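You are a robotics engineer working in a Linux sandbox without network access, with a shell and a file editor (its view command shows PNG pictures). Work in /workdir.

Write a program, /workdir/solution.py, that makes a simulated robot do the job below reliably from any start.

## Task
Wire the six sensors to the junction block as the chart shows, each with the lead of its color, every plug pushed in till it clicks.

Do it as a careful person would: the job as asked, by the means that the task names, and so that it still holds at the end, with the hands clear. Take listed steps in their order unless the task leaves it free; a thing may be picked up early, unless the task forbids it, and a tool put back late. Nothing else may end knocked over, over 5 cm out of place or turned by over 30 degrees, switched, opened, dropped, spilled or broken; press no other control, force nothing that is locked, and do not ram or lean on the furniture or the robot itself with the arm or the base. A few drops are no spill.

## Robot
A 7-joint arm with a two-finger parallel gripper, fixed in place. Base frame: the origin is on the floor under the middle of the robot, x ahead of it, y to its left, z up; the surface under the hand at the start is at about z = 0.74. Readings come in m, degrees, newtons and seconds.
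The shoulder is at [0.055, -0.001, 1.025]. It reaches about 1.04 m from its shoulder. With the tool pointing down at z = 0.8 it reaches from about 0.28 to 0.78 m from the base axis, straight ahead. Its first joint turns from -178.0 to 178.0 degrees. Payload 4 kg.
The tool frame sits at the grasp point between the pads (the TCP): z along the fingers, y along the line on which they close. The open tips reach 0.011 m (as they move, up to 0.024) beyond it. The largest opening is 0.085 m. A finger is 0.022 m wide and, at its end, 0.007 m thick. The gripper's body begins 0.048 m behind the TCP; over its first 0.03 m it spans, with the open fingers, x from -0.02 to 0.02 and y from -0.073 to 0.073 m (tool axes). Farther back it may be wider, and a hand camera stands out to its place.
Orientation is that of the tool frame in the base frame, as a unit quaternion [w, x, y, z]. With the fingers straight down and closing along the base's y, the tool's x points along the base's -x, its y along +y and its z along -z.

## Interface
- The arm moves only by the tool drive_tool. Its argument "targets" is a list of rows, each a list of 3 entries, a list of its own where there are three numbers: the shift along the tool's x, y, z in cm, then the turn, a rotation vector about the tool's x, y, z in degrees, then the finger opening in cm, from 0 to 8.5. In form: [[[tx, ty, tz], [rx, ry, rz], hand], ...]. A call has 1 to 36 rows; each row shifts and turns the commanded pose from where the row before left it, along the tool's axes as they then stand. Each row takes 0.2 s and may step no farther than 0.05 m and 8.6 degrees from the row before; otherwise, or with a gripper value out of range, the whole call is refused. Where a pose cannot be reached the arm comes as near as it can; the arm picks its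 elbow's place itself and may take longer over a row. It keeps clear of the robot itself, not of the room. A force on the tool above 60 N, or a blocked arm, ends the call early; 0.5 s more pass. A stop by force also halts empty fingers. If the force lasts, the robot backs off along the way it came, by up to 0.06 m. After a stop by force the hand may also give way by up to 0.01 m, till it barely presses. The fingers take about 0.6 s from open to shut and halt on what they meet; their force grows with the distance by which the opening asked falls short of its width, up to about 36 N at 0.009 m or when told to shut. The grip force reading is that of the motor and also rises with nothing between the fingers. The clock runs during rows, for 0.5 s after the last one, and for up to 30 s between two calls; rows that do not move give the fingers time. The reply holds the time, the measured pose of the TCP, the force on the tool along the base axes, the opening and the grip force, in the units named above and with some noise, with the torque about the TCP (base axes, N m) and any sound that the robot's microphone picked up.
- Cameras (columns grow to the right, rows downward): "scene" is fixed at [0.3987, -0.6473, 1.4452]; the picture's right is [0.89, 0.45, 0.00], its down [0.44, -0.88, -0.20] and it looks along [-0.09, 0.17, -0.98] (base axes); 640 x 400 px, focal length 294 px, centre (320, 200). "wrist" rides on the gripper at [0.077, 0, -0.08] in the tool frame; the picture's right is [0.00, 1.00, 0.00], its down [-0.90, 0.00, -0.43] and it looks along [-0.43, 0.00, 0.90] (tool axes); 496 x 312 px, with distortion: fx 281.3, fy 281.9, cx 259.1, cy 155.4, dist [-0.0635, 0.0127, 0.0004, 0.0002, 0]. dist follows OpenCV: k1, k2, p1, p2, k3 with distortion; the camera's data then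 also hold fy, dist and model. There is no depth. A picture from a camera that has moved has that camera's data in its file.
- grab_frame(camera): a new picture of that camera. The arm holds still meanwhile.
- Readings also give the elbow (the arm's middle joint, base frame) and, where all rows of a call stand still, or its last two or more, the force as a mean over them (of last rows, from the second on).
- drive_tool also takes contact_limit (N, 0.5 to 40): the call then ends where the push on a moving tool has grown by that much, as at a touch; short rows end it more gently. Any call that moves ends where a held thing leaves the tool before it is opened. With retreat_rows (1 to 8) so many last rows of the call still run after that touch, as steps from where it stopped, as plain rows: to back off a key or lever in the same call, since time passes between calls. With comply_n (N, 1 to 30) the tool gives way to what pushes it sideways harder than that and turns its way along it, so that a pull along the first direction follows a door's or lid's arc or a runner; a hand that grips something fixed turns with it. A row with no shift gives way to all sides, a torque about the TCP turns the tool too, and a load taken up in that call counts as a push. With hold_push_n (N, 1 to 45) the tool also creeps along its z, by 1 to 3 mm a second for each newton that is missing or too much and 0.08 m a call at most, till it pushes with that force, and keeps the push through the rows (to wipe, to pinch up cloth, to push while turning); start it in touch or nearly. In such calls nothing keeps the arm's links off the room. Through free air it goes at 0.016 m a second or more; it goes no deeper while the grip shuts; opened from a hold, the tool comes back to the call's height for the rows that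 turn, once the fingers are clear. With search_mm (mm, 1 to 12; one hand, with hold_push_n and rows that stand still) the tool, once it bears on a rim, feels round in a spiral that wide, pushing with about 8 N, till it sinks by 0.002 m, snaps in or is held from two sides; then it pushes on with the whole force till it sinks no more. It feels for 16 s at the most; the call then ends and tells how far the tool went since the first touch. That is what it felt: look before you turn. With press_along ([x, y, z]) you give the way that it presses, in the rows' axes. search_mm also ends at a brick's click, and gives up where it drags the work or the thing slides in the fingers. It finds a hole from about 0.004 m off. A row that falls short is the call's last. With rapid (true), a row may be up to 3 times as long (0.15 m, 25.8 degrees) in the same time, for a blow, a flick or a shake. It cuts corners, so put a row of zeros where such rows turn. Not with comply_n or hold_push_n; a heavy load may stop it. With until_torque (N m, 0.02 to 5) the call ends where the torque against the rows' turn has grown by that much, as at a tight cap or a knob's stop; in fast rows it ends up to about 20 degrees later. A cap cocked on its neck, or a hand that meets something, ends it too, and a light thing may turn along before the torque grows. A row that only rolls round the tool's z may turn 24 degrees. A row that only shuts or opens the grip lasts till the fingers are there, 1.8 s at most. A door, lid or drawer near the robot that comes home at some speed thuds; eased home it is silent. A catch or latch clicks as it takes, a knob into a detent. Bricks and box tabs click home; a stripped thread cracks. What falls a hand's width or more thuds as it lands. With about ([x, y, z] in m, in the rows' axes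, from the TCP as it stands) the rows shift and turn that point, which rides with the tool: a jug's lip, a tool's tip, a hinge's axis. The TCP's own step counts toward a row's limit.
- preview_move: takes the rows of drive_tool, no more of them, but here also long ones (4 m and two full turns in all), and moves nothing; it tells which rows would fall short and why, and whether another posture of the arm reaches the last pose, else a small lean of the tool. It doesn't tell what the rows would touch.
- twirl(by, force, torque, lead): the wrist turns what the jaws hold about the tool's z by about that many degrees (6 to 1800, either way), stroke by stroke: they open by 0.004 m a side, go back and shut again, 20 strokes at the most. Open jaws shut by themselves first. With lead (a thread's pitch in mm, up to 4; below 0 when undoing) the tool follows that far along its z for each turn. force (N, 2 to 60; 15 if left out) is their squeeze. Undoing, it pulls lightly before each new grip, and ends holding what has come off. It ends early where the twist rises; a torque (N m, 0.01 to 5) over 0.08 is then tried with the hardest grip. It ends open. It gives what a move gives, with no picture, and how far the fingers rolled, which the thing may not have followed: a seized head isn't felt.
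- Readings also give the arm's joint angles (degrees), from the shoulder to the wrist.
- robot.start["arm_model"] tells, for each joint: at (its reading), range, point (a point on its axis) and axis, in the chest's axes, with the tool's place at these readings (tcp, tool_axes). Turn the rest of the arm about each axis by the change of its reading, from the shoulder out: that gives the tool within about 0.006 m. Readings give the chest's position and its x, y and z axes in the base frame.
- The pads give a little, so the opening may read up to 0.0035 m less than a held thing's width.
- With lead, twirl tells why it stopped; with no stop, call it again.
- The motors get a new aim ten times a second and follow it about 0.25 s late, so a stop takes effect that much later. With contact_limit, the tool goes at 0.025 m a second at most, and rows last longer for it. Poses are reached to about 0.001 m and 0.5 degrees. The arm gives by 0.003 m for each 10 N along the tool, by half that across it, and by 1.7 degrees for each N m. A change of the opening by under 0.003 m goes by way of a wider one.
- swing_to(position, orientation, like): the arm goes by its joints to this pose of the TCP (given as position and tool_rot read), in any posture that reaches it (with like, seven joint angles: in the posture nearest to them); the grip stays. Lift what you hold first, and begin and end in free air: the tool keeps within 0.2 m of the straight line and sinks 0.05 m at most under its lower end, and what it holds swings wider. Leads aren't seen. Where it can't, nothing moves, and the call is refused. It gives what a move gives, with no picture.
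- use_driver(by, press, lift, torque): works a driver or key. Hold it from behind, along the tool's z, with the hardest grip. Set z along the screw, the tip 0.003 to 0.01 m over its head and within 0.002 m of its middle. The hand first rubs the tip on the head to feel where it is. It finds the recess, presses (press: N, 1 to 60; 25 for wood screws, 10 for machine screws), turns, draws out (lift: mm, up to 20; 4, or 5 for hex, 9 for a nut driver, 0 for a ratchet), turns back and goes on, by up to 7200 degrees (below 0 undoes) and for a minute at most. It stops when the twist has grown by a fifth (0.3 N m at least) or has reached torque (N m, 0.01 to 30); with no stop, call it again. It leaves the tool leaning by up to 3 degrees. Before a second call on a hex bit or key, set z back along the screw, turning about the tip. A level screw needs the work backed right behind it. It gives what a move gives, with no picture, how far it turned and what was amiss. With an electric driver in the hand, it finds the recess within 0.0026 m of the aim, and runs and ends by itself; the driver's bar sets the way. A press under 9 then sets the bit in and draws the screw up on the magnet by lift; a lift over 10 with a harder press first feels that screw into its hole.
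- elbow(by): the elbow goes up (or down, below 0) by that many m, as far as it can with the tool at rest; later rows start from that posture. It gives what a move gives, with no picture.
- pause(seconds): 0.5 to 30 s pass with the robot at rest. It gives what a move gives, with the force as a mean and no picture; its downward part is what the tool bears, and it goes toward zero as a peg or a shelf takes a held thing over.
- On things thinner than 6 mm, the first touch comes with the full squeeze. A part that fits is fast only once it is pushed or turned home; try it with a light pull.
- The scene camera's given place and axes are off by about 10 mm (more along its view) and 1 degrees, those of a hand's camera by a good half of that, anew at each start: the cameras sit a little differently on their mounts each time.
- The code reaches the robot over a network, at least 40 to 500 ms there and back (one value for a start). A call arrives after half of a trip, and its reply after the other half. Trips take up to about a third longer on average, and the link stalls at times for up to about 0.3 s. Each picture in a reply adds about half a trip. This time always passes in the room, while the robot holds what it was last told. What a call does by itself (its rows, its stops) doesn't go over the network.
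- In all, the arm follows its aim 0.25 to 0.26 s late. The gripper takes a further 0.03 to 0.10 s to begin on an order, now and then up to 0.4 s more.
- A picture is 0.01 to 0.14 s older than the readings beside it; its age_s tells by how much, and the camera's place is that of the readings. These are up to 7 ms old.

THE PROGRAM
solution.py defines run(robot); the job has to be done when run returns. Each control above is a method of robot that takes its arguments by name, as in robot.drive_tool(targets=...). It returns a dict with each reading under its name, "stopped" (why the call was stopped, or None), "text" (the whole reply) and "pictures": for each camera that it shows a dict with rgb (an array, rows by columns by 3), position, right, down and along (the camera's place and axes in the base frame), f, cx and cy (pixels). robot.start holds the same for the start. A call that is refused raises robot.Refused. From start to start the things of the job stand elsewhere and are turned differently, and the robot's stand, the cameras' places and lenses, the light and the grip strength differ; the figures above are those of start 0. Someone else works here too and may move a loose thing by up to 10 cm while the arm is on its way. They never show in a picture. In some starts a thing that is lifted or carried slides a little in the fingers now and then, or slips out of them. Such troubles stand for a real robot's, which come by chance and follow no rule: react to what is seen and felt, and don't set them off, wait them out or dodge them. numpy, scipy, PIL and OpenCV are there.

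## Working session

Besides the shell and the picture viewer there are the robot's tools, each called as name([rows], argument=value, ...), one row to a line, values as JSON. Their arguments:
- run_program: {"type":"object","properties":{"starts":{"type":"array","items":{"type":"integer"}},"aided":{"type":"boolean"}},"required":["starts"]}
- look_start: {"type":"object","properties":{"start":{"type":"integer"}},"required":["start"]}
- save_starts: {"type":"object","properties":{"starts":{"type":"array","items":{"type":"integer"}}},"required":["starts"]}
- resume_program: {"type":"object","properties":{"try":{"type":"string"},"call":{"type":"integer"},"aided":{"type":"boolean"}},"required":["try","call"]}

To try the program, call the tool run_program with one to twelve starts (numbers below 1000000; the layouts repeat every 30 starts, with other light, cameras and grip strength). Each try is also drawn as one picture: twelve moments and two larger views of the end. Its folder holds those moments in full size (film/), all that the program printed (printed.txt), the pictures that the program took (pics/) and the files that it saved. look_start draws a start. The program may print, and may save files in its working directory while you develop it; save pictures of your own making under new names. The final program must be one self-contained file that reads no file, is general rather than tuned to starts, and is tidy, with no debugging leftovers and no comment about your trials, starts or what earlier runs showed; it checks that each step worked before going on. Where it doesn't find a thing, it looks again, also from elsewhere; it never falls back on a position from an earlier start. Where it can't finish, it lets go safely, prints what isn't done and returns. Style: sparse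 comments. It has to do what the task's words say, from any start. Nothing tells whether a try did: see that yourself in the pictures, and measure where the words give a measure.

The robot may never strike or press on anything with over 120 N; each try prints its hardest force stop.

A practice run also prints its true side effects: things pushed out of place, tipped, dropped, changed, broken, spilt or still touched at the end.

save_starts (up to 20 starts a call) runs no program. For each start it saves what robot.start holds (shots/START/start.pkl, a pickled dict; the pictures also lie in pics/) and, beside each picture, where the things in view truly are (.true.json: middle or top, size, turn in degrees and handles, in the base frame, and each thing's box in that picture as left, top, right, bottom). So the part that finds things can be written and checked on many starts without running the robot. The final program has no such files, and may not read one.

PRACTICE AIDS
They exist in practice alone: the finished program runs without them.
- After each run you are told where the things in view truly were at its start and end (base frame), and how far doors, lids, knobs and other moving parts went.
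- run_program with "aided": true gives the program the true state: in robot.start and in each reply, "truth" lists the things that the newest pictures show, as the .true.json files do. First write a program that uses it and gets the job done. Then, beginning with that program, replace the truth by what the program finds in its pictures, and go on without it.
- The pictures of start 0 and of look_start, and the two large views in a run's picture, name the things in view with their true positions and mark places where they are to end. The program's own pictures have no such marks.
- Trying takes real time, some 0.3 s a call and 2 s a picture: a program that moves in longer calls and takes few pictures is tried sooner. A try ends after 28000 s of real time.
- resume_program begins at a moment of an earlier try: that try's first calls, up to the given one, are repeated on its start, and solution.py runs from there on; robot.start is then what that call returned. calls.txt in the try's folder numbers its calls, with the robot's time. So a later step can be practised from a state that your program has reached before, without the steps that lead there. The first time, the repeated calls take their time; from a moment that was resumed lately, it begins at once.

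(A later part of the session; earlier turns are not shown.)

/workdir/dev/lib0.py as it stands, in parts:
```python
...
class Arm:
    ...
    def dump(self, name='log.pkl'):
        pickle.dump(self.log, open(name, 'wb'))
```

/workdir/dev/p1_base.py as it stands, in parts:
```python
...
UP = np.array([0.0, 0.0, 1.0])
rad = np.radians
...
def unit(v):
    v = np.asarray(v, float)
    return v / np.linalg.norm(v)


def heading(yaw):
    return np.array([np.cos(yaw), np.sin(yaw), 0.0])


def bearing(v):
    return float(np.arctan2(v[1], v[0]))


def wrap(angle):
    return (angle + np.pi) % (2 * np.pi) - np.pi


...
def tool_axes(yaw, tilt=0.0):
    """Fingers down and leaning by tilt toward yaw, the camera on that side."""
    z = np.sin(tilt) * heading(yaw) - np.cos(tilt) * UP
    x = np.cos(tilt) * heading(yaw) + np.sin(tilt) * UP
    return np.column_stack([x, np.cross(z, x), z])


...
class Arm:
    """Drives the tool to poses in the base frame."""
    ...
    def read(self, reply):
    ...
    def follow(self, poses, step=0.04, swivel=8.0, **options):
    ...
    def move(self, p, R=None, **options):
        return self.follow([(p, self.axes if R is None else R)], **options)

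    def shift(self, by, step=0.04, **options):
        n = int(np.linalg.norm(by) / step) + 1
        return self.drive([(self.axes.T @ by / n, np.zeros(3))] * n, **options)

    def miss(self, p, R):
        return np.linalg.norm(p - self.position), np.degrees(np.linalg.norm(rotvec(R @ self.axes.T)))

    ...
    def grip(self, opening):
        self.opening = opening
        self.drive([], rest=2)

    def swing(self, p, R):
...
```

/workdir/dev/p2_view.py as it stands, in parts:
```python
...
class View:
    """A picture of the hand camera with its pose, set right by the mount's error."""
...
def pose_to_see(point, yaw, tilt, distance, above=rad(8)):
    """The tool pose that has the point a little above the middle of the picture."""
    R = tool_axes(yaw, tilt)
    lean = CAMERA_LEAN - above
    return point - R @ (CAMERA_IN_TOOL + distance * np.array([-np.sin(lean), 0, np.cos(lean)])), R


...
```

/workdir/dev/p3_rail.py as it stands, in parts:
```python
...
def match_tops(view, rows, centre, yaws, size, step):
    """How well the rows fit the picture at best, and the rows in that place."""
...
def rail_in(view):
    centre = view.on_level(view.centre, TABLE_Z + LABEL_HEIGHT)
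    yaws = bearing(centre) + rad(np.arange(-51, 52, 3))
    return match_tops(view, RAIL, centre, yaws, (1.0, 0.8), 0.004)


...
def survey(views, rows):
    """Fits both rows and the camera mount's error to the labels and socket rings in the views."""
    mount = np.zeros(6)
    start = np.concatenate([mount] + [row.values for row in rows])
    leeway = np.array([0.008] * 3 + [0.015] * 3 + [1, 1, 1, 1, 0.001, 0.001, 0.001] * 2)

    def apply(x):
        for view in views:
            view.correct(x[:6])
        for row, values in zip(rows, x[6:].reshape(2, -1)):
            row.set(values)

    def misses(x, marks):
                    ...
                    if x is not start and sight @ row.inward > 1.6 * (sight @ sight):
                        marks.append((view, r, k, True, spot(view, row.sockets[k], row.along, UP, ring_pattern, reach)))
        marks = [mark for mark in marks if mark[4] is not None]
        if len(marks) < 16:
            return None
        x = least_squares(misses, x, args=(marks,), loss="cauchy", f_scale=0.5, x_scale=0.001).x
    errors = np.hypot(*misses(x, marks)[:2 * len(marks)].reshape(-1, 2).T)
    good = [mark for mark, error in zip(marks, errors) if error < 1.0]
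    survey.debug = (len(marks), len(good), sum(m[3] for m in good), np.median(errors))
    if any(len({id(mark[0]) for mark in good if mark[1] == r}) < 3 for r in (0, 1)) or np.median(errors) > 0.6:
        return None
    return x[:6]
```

View /workdir/tmp/a.png

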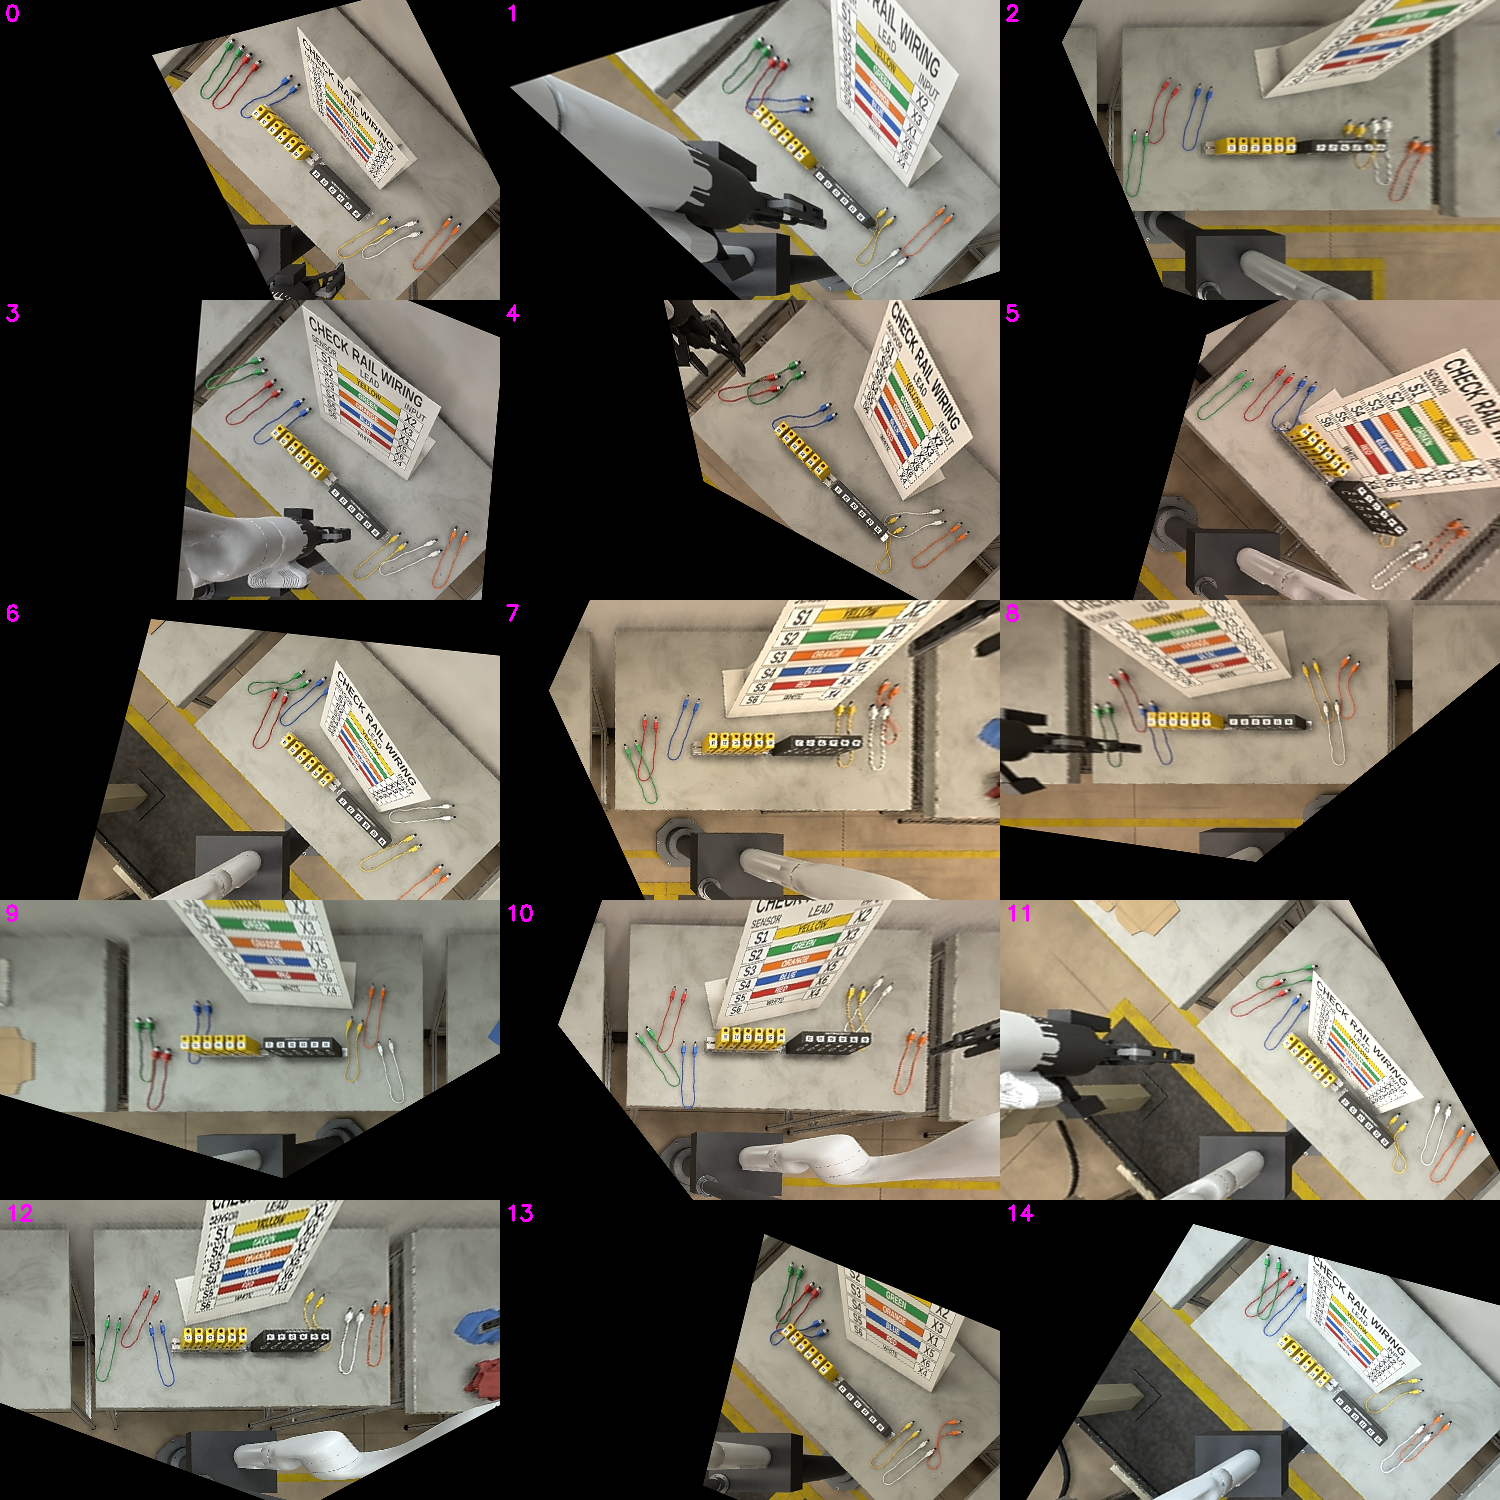

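View /workdir/tmp/b.png

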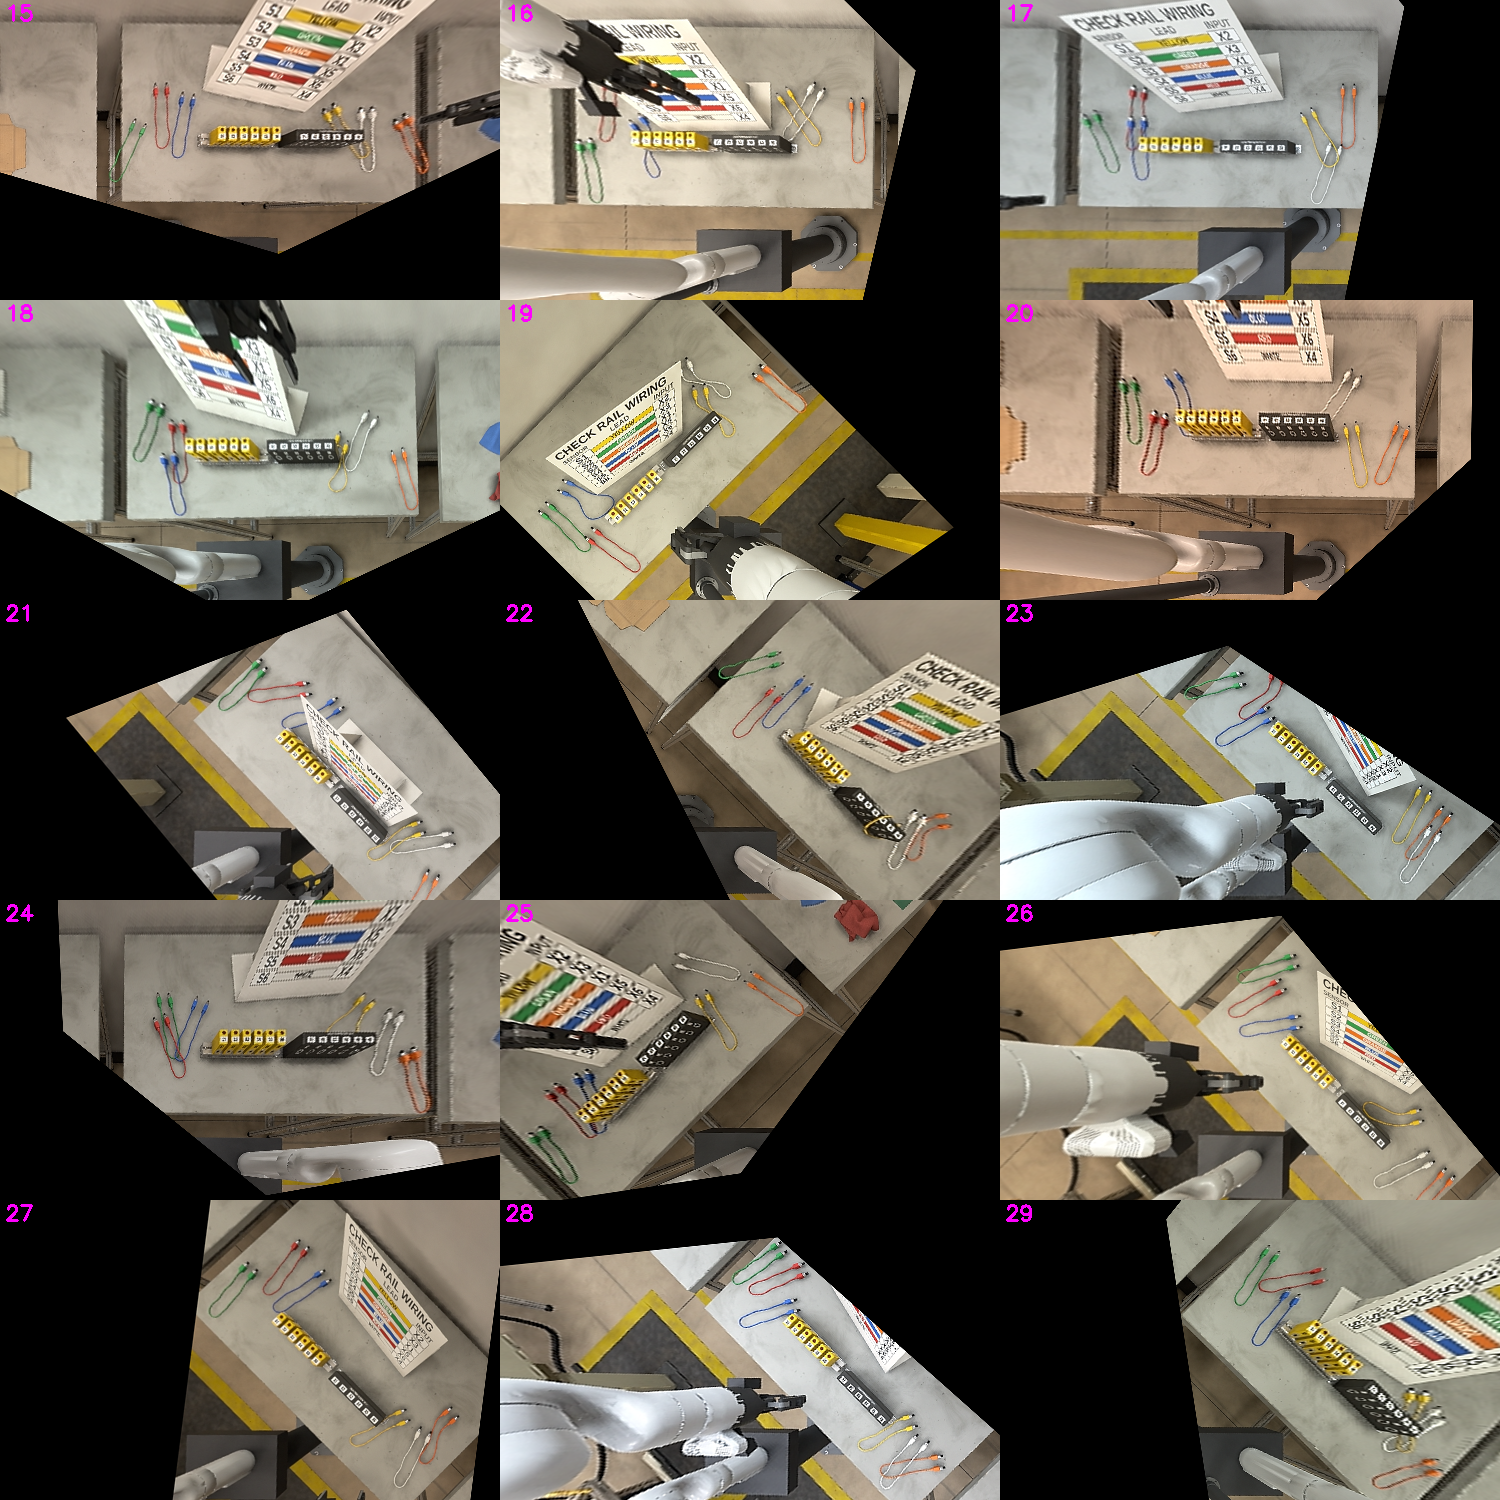

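```bash
cd /workdir && python3 - <<'E'
s=open('dev/p3_rail.py').read()
s=s.replace("""    survey.debug = (len(marks), len(good), sum(m[3] for m in good), np.median(errors))
""","")
s=s.replace("[1, 1, 1, 1, 0.001, 0.001, 0.001] * 2","[1, 1, 0.002, 1, 0.0002, 0.001, 0.001] * 2")
open('dev/p3_rail.py','w').write(s)
E
cat > dev/e8.py <<'E'

import pickle
def run(robot):
    a = Arm(robot); log=[]; mount=np.zeros(6)
    def snap(tag):
        r=robot.grab_frame(camera='wrist'); log.append((tag,r))
        return View(r['pictures']['wrist'],r['position'],mount,r['width'])
    def go(p,R):
        b0,b1=bearing(a.position),bearing(p)
        y0,y1=wrap(bearing(a.axes[:,1])+np.pi/2-b0),wrap(bearing(R[:,1])+np.pi/2-b1)
        t0,t1=np.arcsin(a.axes[2,0]),np.arcsin(R[2,0])
        poses=[]
        for s in np.linspace(0,1,9)[1:]:
            b=b0+s*(b1-b0); r=(1-s)*np.hypot(*a.position[:2])+s*np.hypot(*p[:2]); z=(1-s)*a.position[2]+s*p[2]
            poses.append((r*heading(b)+z*UP,tool_axes(b+y0+s*(y1-y0),t0+s*(t1-t0))))
        poses[-1]=(p,R)
        ok=a.follow(poses)
        if not ok or a.miss(p,R)[0]>0.01: print('short',p.round(2),a.miss(p,R),a.reply['stopped'])
    a.move(np.array([*a.position[:2],1.16]))
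    best=(0,None)
    for i,az in enumerate((0,-40,40)):
        p,R=0.46*heading(rad(az))+1.24*UP,tool_axes(rad(az),rad(25))
        if i==0: a.swing(p,R)
        else: go(p,R)
        f=rail_in(snap('over'))
        if f[0]>best[0]: best=f
        if best[0]>0.62: break
    rows=best[1]; print('rail',i,round(best[0],2))
    views=[]
    for k in (0,1):
        row=rows[k]
        go(*pose_to_see(row.centre,row.yaw,rad(25),0.24)); v=snap('top'); views.append(v)
        sc,f=match_tops(v,[(row.kind,0)],row.centre,row.yaw+rad(np.arange(-6,7,1.5)),(0.36,0.18),0.002)
        print(' top',round(sc,2),(f[0].centre-row.centre).round(3)); rows[k]=f[0]
    for k,side in ((1,1),(0,1),(0,-1),(1,-1)):
        row=rows[k]; pt=row.sockets.mean(0)
        go(*pose_to_see(pt,bearing(pt)+side*rad(152),rad(-15),0.2)); views.append(snap('front'))
    m=survey(views,rows); print('mount',None if m is None else m.round(4),[r.values.round(4).tolist() for r in rows])
    if m is not None: mount=m
    O=(rows[0].sockets.mean(0)+rows[1].sockets.mean(0))/2; u=unit(rows[1].centre-rows[0].centre); d=np.cross(UP,u); yaw=bearing(d)
    def W(uu,v,z): return np.r_[(O+uu*u+v*d)[:2],0.74+z]
    go(*pose_to_see(W(0,0,0),yaw,rad(25),0.45)); snap('mid')
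    go(*pose_to_see(W(0,0.2,0.13),yaw,rad(60),0.45)); snap('chart')
    plugs={}
    for uu,v in ((-0.4,0.15),(-0.4,-0.05),(0,0.05),(0.4,-0.05),(0.4,0.15)):
        pt=W(uu,v,0); go(*pose_to_see(pt,bearing(pt),rad(35 if np.hypot(*pt[:2])>0.8 else 25),0.42)); snap('side')
        for t in log[-1][1]['truth']:
            if t['name'].endswith('plug'): plugs[t['name']]=t
    for name,t in sorted(plugs.items(),key=lambda x:bearing(x[1]['centre'])):
        pt=np.array(t['centre']); l=np.array([u,d])@(pt-O)
        if abs(l[0])<0.36 and l[1]>0.08: continue
        p,R=pose_to_see(pt,bearing(pt),rad(35 if np.hypot(*pt[:2])>0.8 else 25),0.2)
        go(p+0.17*UP,R); a.move(p,R); snap('close')
        if name[0] in 'wyr':
            a.grip(0.026)
            R=tool_axes(rad(t['yaw']+90),rad(30 if np.hypot(*pt[:2])>0.78 else 10)); a.move(pt+0.09*UP-0.0185*R[:,2],R); snap('pre')
            a.opening=0.085
        a.shift((1.08-a.position[2])*UP)
    pickle.dump((log,mount,[r.values for r in rows]),open('log.pkl','wb'))
E
cat dev/p1_base.py dev/p2_view.py dev/p3_rail.py dev/e8.py > solution.py
```

```text
(no output)
```

run_program(starts=[2,4,7,16,19,21,22,25], aided=true)

```text
start 2: the program crashed; ended at 10 s after 3 calls; force stops 0; side effects: none; picture: runs/012_start2/film.png
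truly, at the start (base frame, m): yellow lead middle [0.484, -0.331, 0.785]; yellow plug middle [0.582, -0.364, 0.747], turned -104.0 degrees; yellow plug middle [0.571, -0.408, 0.748], turned -104.0 degrees; green lead middle [0.414, 0.453, 0.743]; green plug middle [0.548, 0.457, 0.747], turned -98.0 degrees; green plug middle [0.542, 0.412, 0.747], turned -98.0 degrees; orange lead middle [0.384, -0.585, 0.743]; orange plug middle [0.515, -0.612, 0.747], turned -111.0 degrees; orange plug middle [0.499, -0.654, 0.747], turned -111.0 degrees; blue lead middle [0.59, 0.225, 0.743]; blue plug middle [0.724, 0.211, 0.747], turned -106.0 degrees; blue plug middle [0.712, 0.167, 0.747], turned -106.0 degrees; red lead middle [0.616, 0.361, 0.743]; red plug middle [0.75, 0.333, 0.747], turned -124.0 degrees; red plug middle [0.725, 0.296, 0.747], turned -124.0 degrees; white lead middle [0.457, -0.5, 0.743]
truly, at the end (base frame, m): yellow lead middle [0.484, -0.331, 0.785]; yellow plug middle [0.582, -0.364, 0.747], turned -104.0 degrees; yellow plug middle [0.571, -0.408, 0.748], turned -104.0 degrees; green lead middle [0.414, 0.453, 0.743]; green plug middle [0.548, 0.457, 0.747], turned -98.0 degrees; green plug middle [0.542, 0.412, 0.747], turned -98.0 degrees; orange lead middle [0.384, -0.585, 0.743]; orange plug middle [0.515, -0.612, 0.747], turned -111.0 degrees; orange plug middle [0.499, -0.654, 0.747], turned -111.0 degrees; blue lead middle [0.59, 0.225, 0.743]; blue plug middle [0.724, 0.211, 0.747], turned -106.0 degrees; blue plug middle [0.712, 0.167, 0.747], turned -106.0 degrees; red lead middle [0.616, 0.361, 0.743]; red plug middle [0.75, 0.333, 0.747], turned -124.0 degrees; red plug middle [0.725, 0.296, 0.747], turned -124.0 degrees; white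 lead middle [0.457, -0.5, 0.743]
Traceback (most recent call last):
  File "solution.py", line 443, in run
    f=rail_in(snap('over'))
              ~~~~^^^^^^^^
  File "solution.py", line 425, in snap
    return View(r['pictures']['wrist'],r['position'],mount,r['width'])
                                       ~^^^^^^^^^^^^
KeyError: 'position'

start 4: the program crashed; ended at 10 s after 3 calls; force stops 0; side effects: none; picture: runs/012_start4/film.png
truly, at the start (base frame, m): yellow lead middle [0.099, -0.56, 0.744]; yellow plug middle [0.221, -0.59, 0.747], turned -150.0 degrees; yellow plug middle [0.182, -0.612, 0.747], turned -150.0 degrees; green lead middle [0.743, -0.093, 0.745]; green plug middle [0.83, -0.194, 0.747], turned -151.0 degrees; green plug middle [0.79, -0.216, 0.747], turned -151.0 degrees; orange lead middle [0.094, -0.744, 0.743]; orange plug middle [0.192, -0.835, 0.747], turned -143.0 degrees; orange plug middle [0.156, -0.862, 0.747], turned -143.0 degrees; blue lead middle [0.609, -0.203, 0.743]; blue plug middle [0.664, -0.316, 0.747], turned -149.0 degrees; blue plug middle [0.625, -0.339, 0.747], turned -149.0 degrees; red lead middle [0.73, 0.011, 0.743]; red plug middle [0.78, -0.113, 0.747], turned -167.0 degrees; red plug middle [0.736, -0.123, 0.747], turned -167.0 degrees; white lead middle [0.206, -0.637, 0.745]
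truly, at the end (base frame, m): yellow lead middle [0.099, -0.56, 0.744]; yellow plug middle [0.221, -0.59, 0.747], turned -150.0 degrees; yellow plug middle [0.182, -0.612, 0.747], turned -150.0 degrees; green lead middle [0.743, -0.093, 0.745]; green plug middle [0.83, -0.194, 0.747], turned -151.0 degrees; green plug middle [0.79, -0.216, 0.747], turned -151.0 degrees; orange lead middle [0.094, -0.744, 0.743]; orange plug middle [0.192, -0.835, 0.747], turned -143.0 degrees; orange plug middle [0.156, -0.862, 0.747], turned -143.0 degrees; blue lead middle [0.609, -0.203, 0.743]; blue plug middle [0.664, -0.316, 0.747], turned -149.0 degrees; blue plug middle [0.625, -0.339, 0.747], turned -149.0 degrees; red lead middle [0.73, 0.011, 0.743]; red plug middle [0.78, -0.113, 0.747], turned -167.0 degrees; red plug middle [0.736, -0.123, 0.747], turned -167.0 degrees; white lead middle [0.206, -0.637, 0.745]
Traceback (most recent call last):
  File "solution.py", line 443, in run
    f=rail_in(snap('over'))
              ~~~~^^^^^^^^
  File "solution.py", line 425, in snap
    return View(r['pictures']['wrist'],r['position'],mount,r['width'])
                                       ~^^^^^^^^^^^^
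KeyError: 'position'

start 7: the program crashed; ended at 10 s after 3 calls; force stops 0; side effects: none; picture: runs/012_start7/film.png
truly, at the start (base frame, m): yellow lead middle [0.53, -0.368, 0.743]; yellow plug middle [0.663, -0.34, 0.747], turned -93.0 degrees; yellow plug middle [0.661, -0.385, 0.747], turned -93.0 degrees; green lead middle [0.379, 0.429, 0.745]; green plug middle [0.494, 0.5, 0.747], turned -68.0 degrees; green plug middle [0.509, 0.457, 0.749], turned -67.0 degrees; orange lead middle [0.618, -0.541, 0.743]; blue lead middle [0.555, 0.291, 0.743]; blue plug middle [0.687, 0.269, 0.747], turned -109.0 degrees; blue plug middle [0.672, 0.226, 0.747], turned -109.0 degrees; red lead middle [0.472, 0.42, 0.743]; red plug middle [0.608, 0.431, 0.747], turned -93.0 degrees; red plug middle [0.599, 0.387, 0.747], turned -90.0 degrees; white lead middle [0.519, -0.5, 0.743]; white plug middle [0.65, -0.473, 0.747], turned -88.0 degrees; white plug middle [0.652, -0.518, 0.747], turned -88.0 degrees
truly, at the end (base frame, m): yellow lead middle [0.53, -0.368, 0.743]; yellow plug middle [0.663, -0.34, 0.747], turned -93.0 degrees; yellow plug middle [0.661, -0.385, 0.747], turned -93.0 degrees; green lead middle [0.379, 0.429, 0.745]; green plug middle [0.494, 0.5, 0.747], turned -68.0 degrees; green plug middle [0.509, 0.457, 0.749], turned -67.0 degrees; orange lead middle [0.618, -0.541, 0.743]; orange plug middle [0.75, -0.515, 0.747], turned -114.0 degrees; orange plug middle [0.732, -0.556, 0.747], turned -114.0 degrees; blue lead middle [0.555, 0.291, 0.743]; blue plug middle [0.687, 0.269, 0.747], turned -109.0 degrees; blue plug middle [0.672, 0.226, 0.747], turned -109.0 degrees; red lead middle [0.472, 0.42, 0.743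]; red plug middle [0.608, 0.431, 0.747], turned -93.0 degrees; red plug middle [0.599, 0.387, 0.747], turned -90.0 degrees; white lead middle [0.519, -0.5, 0.743]
Traceback (most recent call last):
  File "solution.py", line 443, in run
    f=rail_in(snap('over'))
              ~~~~^^^^^^^^
  File "solution.py", line 425, in snap
    return View(r['pictures']['wrist'],r['position'],mount,r['width'])
                                       ~^^^^^^^^^^^^
KeyError: 'position'

start 16: the program crashed; ended at 10 s after 3 calls; force stops 0; side effects: none; picture: runs/012_start16/film.png
truly, at the start (base frame, m): yellow lead middle [0.593, -0.226, 0.745]; yellow plug middle [0.689, -0.132, 0.748], turned -56.0 degrees; yellow plug middle [0.714, -0.169, 0.748], turned -56.0 degrees; green lead middle [0.365, 0.628, 0.743]; green plug middle [0.493, 0.668, 0.747], turned -82.0 degrees; green plug middle [0.499, 0.623, 0.747], turned -82.0 degrees; orange lead middle [0.539, -0.44, 0.743]; orange plug middle [0.67, -0.413, 0.747], turned -88.0 degrees; orange plug middle [0.672, -0.458, 0.747], turned -88.0 degrees; blue lead middle [0.468, 0.399, 0.743]; blue plug middle [0.576, 0.451, 0.747], turned -54.0 degrees; blue plug middle [0.602, 0.415, 0.747], turned -54.0 degrees; red lead middle [0.61, 0.563, 0.743]; white lead middle [0.611, -0.202, 0.744]; white plug middle [0.734, -0.254, 0.747], turned -122.0 degrees; white plug middle [0.712, -0.292, 0.747], turned -121.0 degrees
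truly, at the end (base frame, m): yellow lead middle [0.593, -0.226, 0.745]; yellow plug middle [0.689, -0.132, 0.748], turned -56.0 degrees; yellow plug middle [0.714, -0.169, 0.748], turned -56.0 degrees; green lead middle [0.365, 0.628, 0.743]; green plug middle [0.493, 0.668, 0.747], turned -82.0 degrees; green plug middle [0.499, 0.623, 0.747], turned -82.0 degrees; orange lead middle [0.539, -0.44, 0.743]; orange plug middle [0.67, -0.413, 0.747], turned -88.0 degrees; orange plug middle [0.672, -0.458, 0.747], turned -88.0 degrees; blue lead middle [0.468, 0.399, 0.743]; blue plug middle [0.576, 0.451, 0.747], turned -54.0 degrees; blue plug middle [0.602, 0.415, 0.747], turned -54.0 degrees; red lead middle [0.61, 0.563, 0.743]; red plug middle [0.745, 0.564, 0.747], turned -99.0 degrees; red plug middle [0.738, 0.52, 0.747], turned -99.0 degrees; white lead middle [0.611, -0.202, 0.744]
Traceback (most recent call last):
  File "solution.py", line 443, in run
    f=rail_in(snap('over'))
              ~~~~^^^^^^^^
  File "solution.py", line 425, in snap
    return View(r['pictures']['wrist'],r['position'],mount,r['width'])
                                       ~^^^^^^^^^^^^
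KeyError: 'position'

start 19: the program crashed; ended at 8 s after 3 calls; force stops 0; side effects: none; picture: runs/012_start19/film.png
truly, at the start (base frame, m): yellow lead middle [0.627, 0.127, 0.743]; yellow plug middle [0.726, 0.219, 0.747], turned -80.0 degrees; yellow plug middle [0.734, 0.175, 0.747], turned -80.0 degrees; green lead middle [0.164, 0.711, 0.743]; green plug middle [0.237, 0.821, 0.747], turned -39.0 degrees; green plug middle [0.272, 0.793, 0.747], turned -39.0 degrees; orange lead middle [0.717, -0.151, 0.743]; orange plug middle [0.783, -0.034, 0.747], turned -39.0 degrees; orange plug middle [0.818, -0.063, 0.747], turned -39.0 degrees; blue lead middle [0.284, 0.625, 0.743]; blue plug middle [0.326, 0.74, 0.747], turned -24.0 degrees; blue plug middle [0.367, 0.721, 0.747], turned -24.0 degrees; red lead middle [0.074, 0.517, 0.743]; red plug middle [0.135, 0.636, 0.747], turned -36.0 degrees; red plug middle [0.171, 0.61, 0.747], turned -36.0 degrees; white lead middle [0.759, 0.161, 0.743]
truly, at the end (base frame, m): yellow lead middle [0.627, 0.127, 0.743]; yellow plug middle [0.726, 0.219, 0.747], turned -80.0 degrees; yellow plug middle [0.734, 0.175, 0.747], turned -80.0 degrees; green lead middle [0.164, 0.711, 0.743]; green plug middle [0.237, 0.821, 0.747], turned -39.0 degrees; green plug middle [0.272, 0.793, 0.747], turned -39.0 degrees; orange lead middle [0.717, -0.151, 0.743]; orange plug middle [0.783, -0.034, 0.747], turned -39.0 degrees; orange plug middle [0.818, -0.063, 0.747], turned -39.0 degrees; blue lead middle [0.284, 0.625, 0.743]; blue plug middle [0.326, 0.74, 0.747], turned -24.0 degrees; blue plug middle [0.367, 0.721, 0.747], turned -24.0 degrees; red lead middle [0.074, 0.517, 0.743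]; red plug middle [0.135, 0.636, 0.747], turned -36.0 degrees; red plug middle [0.171, 0.61, 0.747], turned -36.0 degrees; white lead middle [0.759, 0.161, 0.743]
Traceback (most recent call last):
  File "solution.py", line 443, in run
    f=rail_in(snap('over'))
              ~~~~^^^^^^^^
  File "solution.py", line 425, in snap
    return View(r['pictures']['wrist'],r['position'],mount,r['width'])
                                       ~^^^^^^^^^^^^
KeyError: 'position'

start 21: the program crashed; ended at 8 s after 3 calls; force stops 0; side effects: none; picture: runs/012_start21/film.png
truly, at the start (base frame, m): yellow lead middle [0.121, -0.564, 0.744]; yellow plug middle [0.209, -0.669, 0.747], turned -161.0 degrees; yellow plug middle [0.166, -0.684, 0.747], turned -161.0 degrees; green lead middle [0.723, 0.056, 0.744]; green plug middle [0.836, -0.022, 0.747], turned -134.0 degrees; green plug middle [0.802, -0.045, 0.748], turned -127.0 degrees; orange lead middle [-0.127, -0.676, 0.743]; orange plug middle [0.002, -0.713, 0.747], turned -116.0 degrees; orange plug middle [-0.018, -0.753, 0.747], turned -116.0 degrees; blue lead middle [0.622, -0.219, 0.743]; blue plug middle [0.69, -0.326, 0.747], turned -144.0 degrees; blue plug middle [0.653, -0.352, 0.747], turned -144.0 degrees; red lead middle [0.719, -0.081, 0.743]; red plug middle [0.759, -0.206, 0.747], turned -172.0 degrees; red plug middle [0.715, -0.217, 0.747], turned -171.0 degrees; white lead middle [0.124, -0.667, 0.743]
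truly, at the end (base frame, m): yellow lead middle [0.121, -0.564, 0.744]; yellow plug middle [0.209, -0.669, 0.747], turned -161.0 degrees; yellow plug middle [0.166, -0.684, 0.747], turned -161.0 degrees; green lead middle [0.723, 0.056, 0.744]; green plug middle [0.836, -0.022, 0.747], turned -134.0 degrees; green plug middle [0.802, -0.045, 0.748], turned -127.0 degrees; orange lead middle [-0.127, -0.676, 0.743]; orange plug middle [0.002, -0.713, 0.747], turned -116.0 degrees; orange plug middle [-0.018, -0.753, 0.747], turned -116.0 degrees; blue lead middle [0.622, -0.219, 0.743]; blue plug middle [0.69, -0.326, 0.747], turned -144.0 degrees; blue plug middle [0.653, -0.352, 0.747], turned -144.0 degrees; red lead middle [0.719, -0.081, 0.743]; red plug middle [0.759, -0.206, 0.747], turned -172.0 degrees; red plug middle [0.715, -0.217, 0.747], turned -171.0 degrees; white lead middle [0.124, -0.667, 0.743]
Traceback (most recent call last):
  File "solution.py", line 443, in run
    f=rail_in(snap('over'))
              ~~~~^^^^^^^^
  File "solution.py", line 425, in snap
    return View(r['pictures']['wrist'],r['position'],mount,r['width'])
                                       ~^^^^^^^^^^^^
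KeyError: 'position'

start 22: the program crashed; ended at 8 s after 3 calls; force stops 0; side effects: none; picture: runs/012_start22/film.png
truly, at the start (base frame, m): yellow lead middle [0.19, -0.505, 0.776]; yellow plug middle [0.188, -0.615, 0.747], turned -171.0 degrees; yellow plug middle [0.144, -0.621, 0.748], turned -169.0 degrees; green lead middle [0.829, 0.012, 0.742]; green plug middle [0.885, -0.11, 0.747], turned -165.0 degrees; green plug middle [0.841, -0.122, 0.747], turned -165.0 degrees; orange lead middle [0.127, -0.727, 0.743]; orange plug middle [0.228, -0.813, 0.747], turned -169.0 degrees; orange plug middle [0.184, -0.822, 0.747], turned -169.0 degrees; blue lead middle [0.664, -0.143, 0.743]; blue plug middle [0.776, -0.217, 0.747], turned -133.0 degrees; blue plug middle [0.745, -0.25, 0.747], turned -133.0 degrees; red lead middle [0.621, -0.022, 0.743]; red plug middle [0.733, -0.096, 0.747], turned -133.0 degrees; red plug middle [0.703, -0.129, 0.747], turned -133.0 degrees; white lead middle [0.098, -0.649, 0.743]
truly, at the end (base frame, m): yellow lead middle [0.19, -0.505, 0.776]; yellow plug middle [0.188, -0.615, 0.747], turned -171.0 degrees; green lead middle [0.829, 0.012, 0.742]; green plug middle [0.885, -0.11, 0.747], turned -165.0 degrees; green plug middle [0.841, -0.122, 0.747], turned -165.0 degrees; orange lead middle [0.127, -0.727, 0.743]; blue lead middle [0.664, -0.143, 0.743]; blue plug middle [0.776, -0.217, 0.747], turned -133.0 degrees; blue plug middle [0.745, -0.25, 0.747], turned -133.0 degrees; red lead middle [0.621, -0.022, 0.743]; red plug middle [0.733, -0.096, 0.747], turned -133.0 degrees; red plug middle [0.703, -0.129, 0.747], turned -133.0 degrees; white lead middle [0.098, -0.649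, 0.743]; white plug middle [0.227, -0.686, 0.747], turned -116.0 degrees; white plug middle [0.207, -0.727, 0.747], turned -116.0 degrees
Traceback (most recent call last):
  File "solution.py", line 443, in run
    f=rail_in(snap('over'))
              ~~~~^^^^^^^^
  File "solution.py", line 425, in snap
    return View(r['pictures']['wrist'],r['position'],mount,r['width'])
                                       ~^^^^^^^^^^^^
KeyError: 'position'

start 25: the program crashed; ended at 11 s after 3 calls; force stops 0; side effects: none; picture: runs/012_start25/film.png
truly, at the start (base frame, m): yellow lead middle [0.583, 0.105, 0.744]; yellow plug middle [0.688, 0.19, 0.747], turned -66.0 degrees; yellow plug middle [0.707, 0.149, 0.747], turned -66.0 degrees; green lead middle [0.044, 0.75, 0.743]; green plug middle [0.141, 0.843, 0.747], turned -56.0 degrees; green plug middle [0.167, 0.806, 0.747], turned -56.0 degrees; orange lead middle [0.699, -0.138, 0.743]; orange plug middle [0.752, -0.016, 0.747], turned -33.0 degrees; orange plug middle [0.79, -0.04, 0.747], turned -33.0 degrees; blue lead middle [0.257, 0.611, 0.744]; blue plug middle [0.376, 0.668, 0.747], turned -69.0 degrees; blue plug middle [0.392, 0.626, 0.747], turned -69.0 degrees; red lead middle [0.225, 0.675, 0.743]; red plug middle [0.312, 0.777, 0.747], turned -50.0 degrees; red plug middle [0.341, 0.742, 0.747], turned -50.0 degrees; white lead middle [0.817, 0.129, 0.743]
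truly, at the end (base frame, m): yellow lead middle [0.583, 0.105, 0.744]; yellow plug middle [0.688, 0.19, 0.747], turned -66.0 degrees; yellow plug middle [0.707, 0.149, 0.747], turned -66.0 degrees; green lead middle [0.044, 0.75, 0.743]; green plug middle [0.141, 0.843, 0.747], turned -56.0 degrees; green plug middle [0.167, 0.806, 0.747], turned -56.0 degrees; orange lead middle [0.699, -0.138, 0.743]; orange plug middle [0.752, -0.016, 0.747], turned -33.0 degrees; orange plug middle [0.79, -0.04, 0.747], turned -33.0 degrees; blue lead middle [0.257, 0.611, 0.744]; blue plug middle [0.376, 0.668, 0.747], turned -69.0 degrees; blue plug middle [0.392, 0.626, 0.747], turned -69.0 degrees; red lead middle [0.225, 0.675, 0.743]; red plug middle [0.312, 0.777, 0.747], turned -50.0 degrees; red plug middle [0.341, 0.742, 0.747], turned -50.0 degrees; white lead middle [0.817, 0.129, 0.743]
Traceback (most recent call last):
  File "solution.py", line 443, in run
    f=rail_in(snap('over'))
              ~~~~^^^^^^^^
  File "solution.py", line 425, in snap
    return View(r['pictures']['wrist'],r['position'],mount,r['width'])
                                       ~^^^^^^^^^^^^
KeyError: 'position'
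```

```bash
cd /workdir && rm -rf runs/012_* && sed -i "s/r=robot.grab_frame(camera='wrist'); log.append((tag,r))/a.drive([],rest=1); r=dict(a.reply,**robot.grab_frame(camera='wrist')); log.append((tag,r))/" dev/e8.py && cat dev/p1_base.py dev/p2_view.py dev/p3_rail.py dev/e8.py > solution.py
```

```text
(no output)
```

run_program(starts=[22], aided=true)

```text
start 22: the program ran to its end; ended at 154 s after 84 calls; force stops 0; side effects: none; picture: runs/013_start22/film.png
truly, at the start (base frame, m): yellow lead middle [0.19, -0.505, 0.776]; yellow plug middle [0.188, -0.615, 0.747], turned -171.0 degrees; yellow plug middle [0.144, -0.621, 0.748], turned -169.0 degrees; green lead middle [0.829, 0.012, 0.742]; green plug middle [0.885, -0.11, 0.747], turned -165.0 degrees; green plug middle [0.841, -0.122, 0.747], turned -165.0 degrees; orange lead middle [0.127, -0.727, 0.743]; orange plug middle [0.228, -0.813, 0.747], turned -169.0 degrees; orange plug middle [0.184, -0.822, 0.747], turned -169.0 degrees; blue lead middle [0.664, -0.143, 0.743]; blue plug middle [0.776, -0.217, 0.747], turned -133.0 degrees; blue plug middle [0.745, -0.25, 0.747], turned -133.0 degrees; red lead middle [0.621, -0.022, 0.743]; red plug middle [0.733, -0.096, 0.747], turned -133.0 degrees; red plug middle [0.703, -0.129, 0.747], turned -133.0 degrees; white lead middle [0.098, -0.649, 0.743]
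truly, at the end (base frame, m): yellow lead middle [0.19, -0.505, 0.776]; green lead middle [0.829, 0.012, 0.742]; green plug middle [0.885, -0.11, 0.747], turned -165.0 degrees; green plug middle [0.841, -0.122, 0.747], turned -165.0 degrees; orange lead middle [0.127, -0.727, 0.743]; blue lead middle [0.664, -0.143, 0.743]; blue plug middle [0.776, -0.217, 0.747], turned -133.0 degrees; blue plug middle [0.745, -0.25, 0.747], turned -133.0 degrees; red lead middle [0.621, -0.022, 0.743]; red plug middle [0.733, -0.096, 0.747], turned -133.0 degrees; red plug middle [0.703, -0.129, 0.747], turned -133.0 degrees; white lead middle [0.098, -0.649, 0.743]; white plug middle [0.227, -0.686, 0.747], turned -116.0 degrees; white plug middle [0.207, -0.727, 0.747], turned -116.0 degrees
rail 1 0.76
 top 0.63 [-0.005  0.001  0.   ]
 top 0.66 [-0.002 -0.002  0.   ]
mount [ 0.0103 -0.001  -0.0067 -0.0088  0.0069 -0.0052] [[0.453, -0.2412, 0.8126, -0.7843, 0.04, 0.0163, 0.0323], [0.2407, -0.4534, 0.8125, -0.786, 0.0401, 0.0162, 0.0324]]
```

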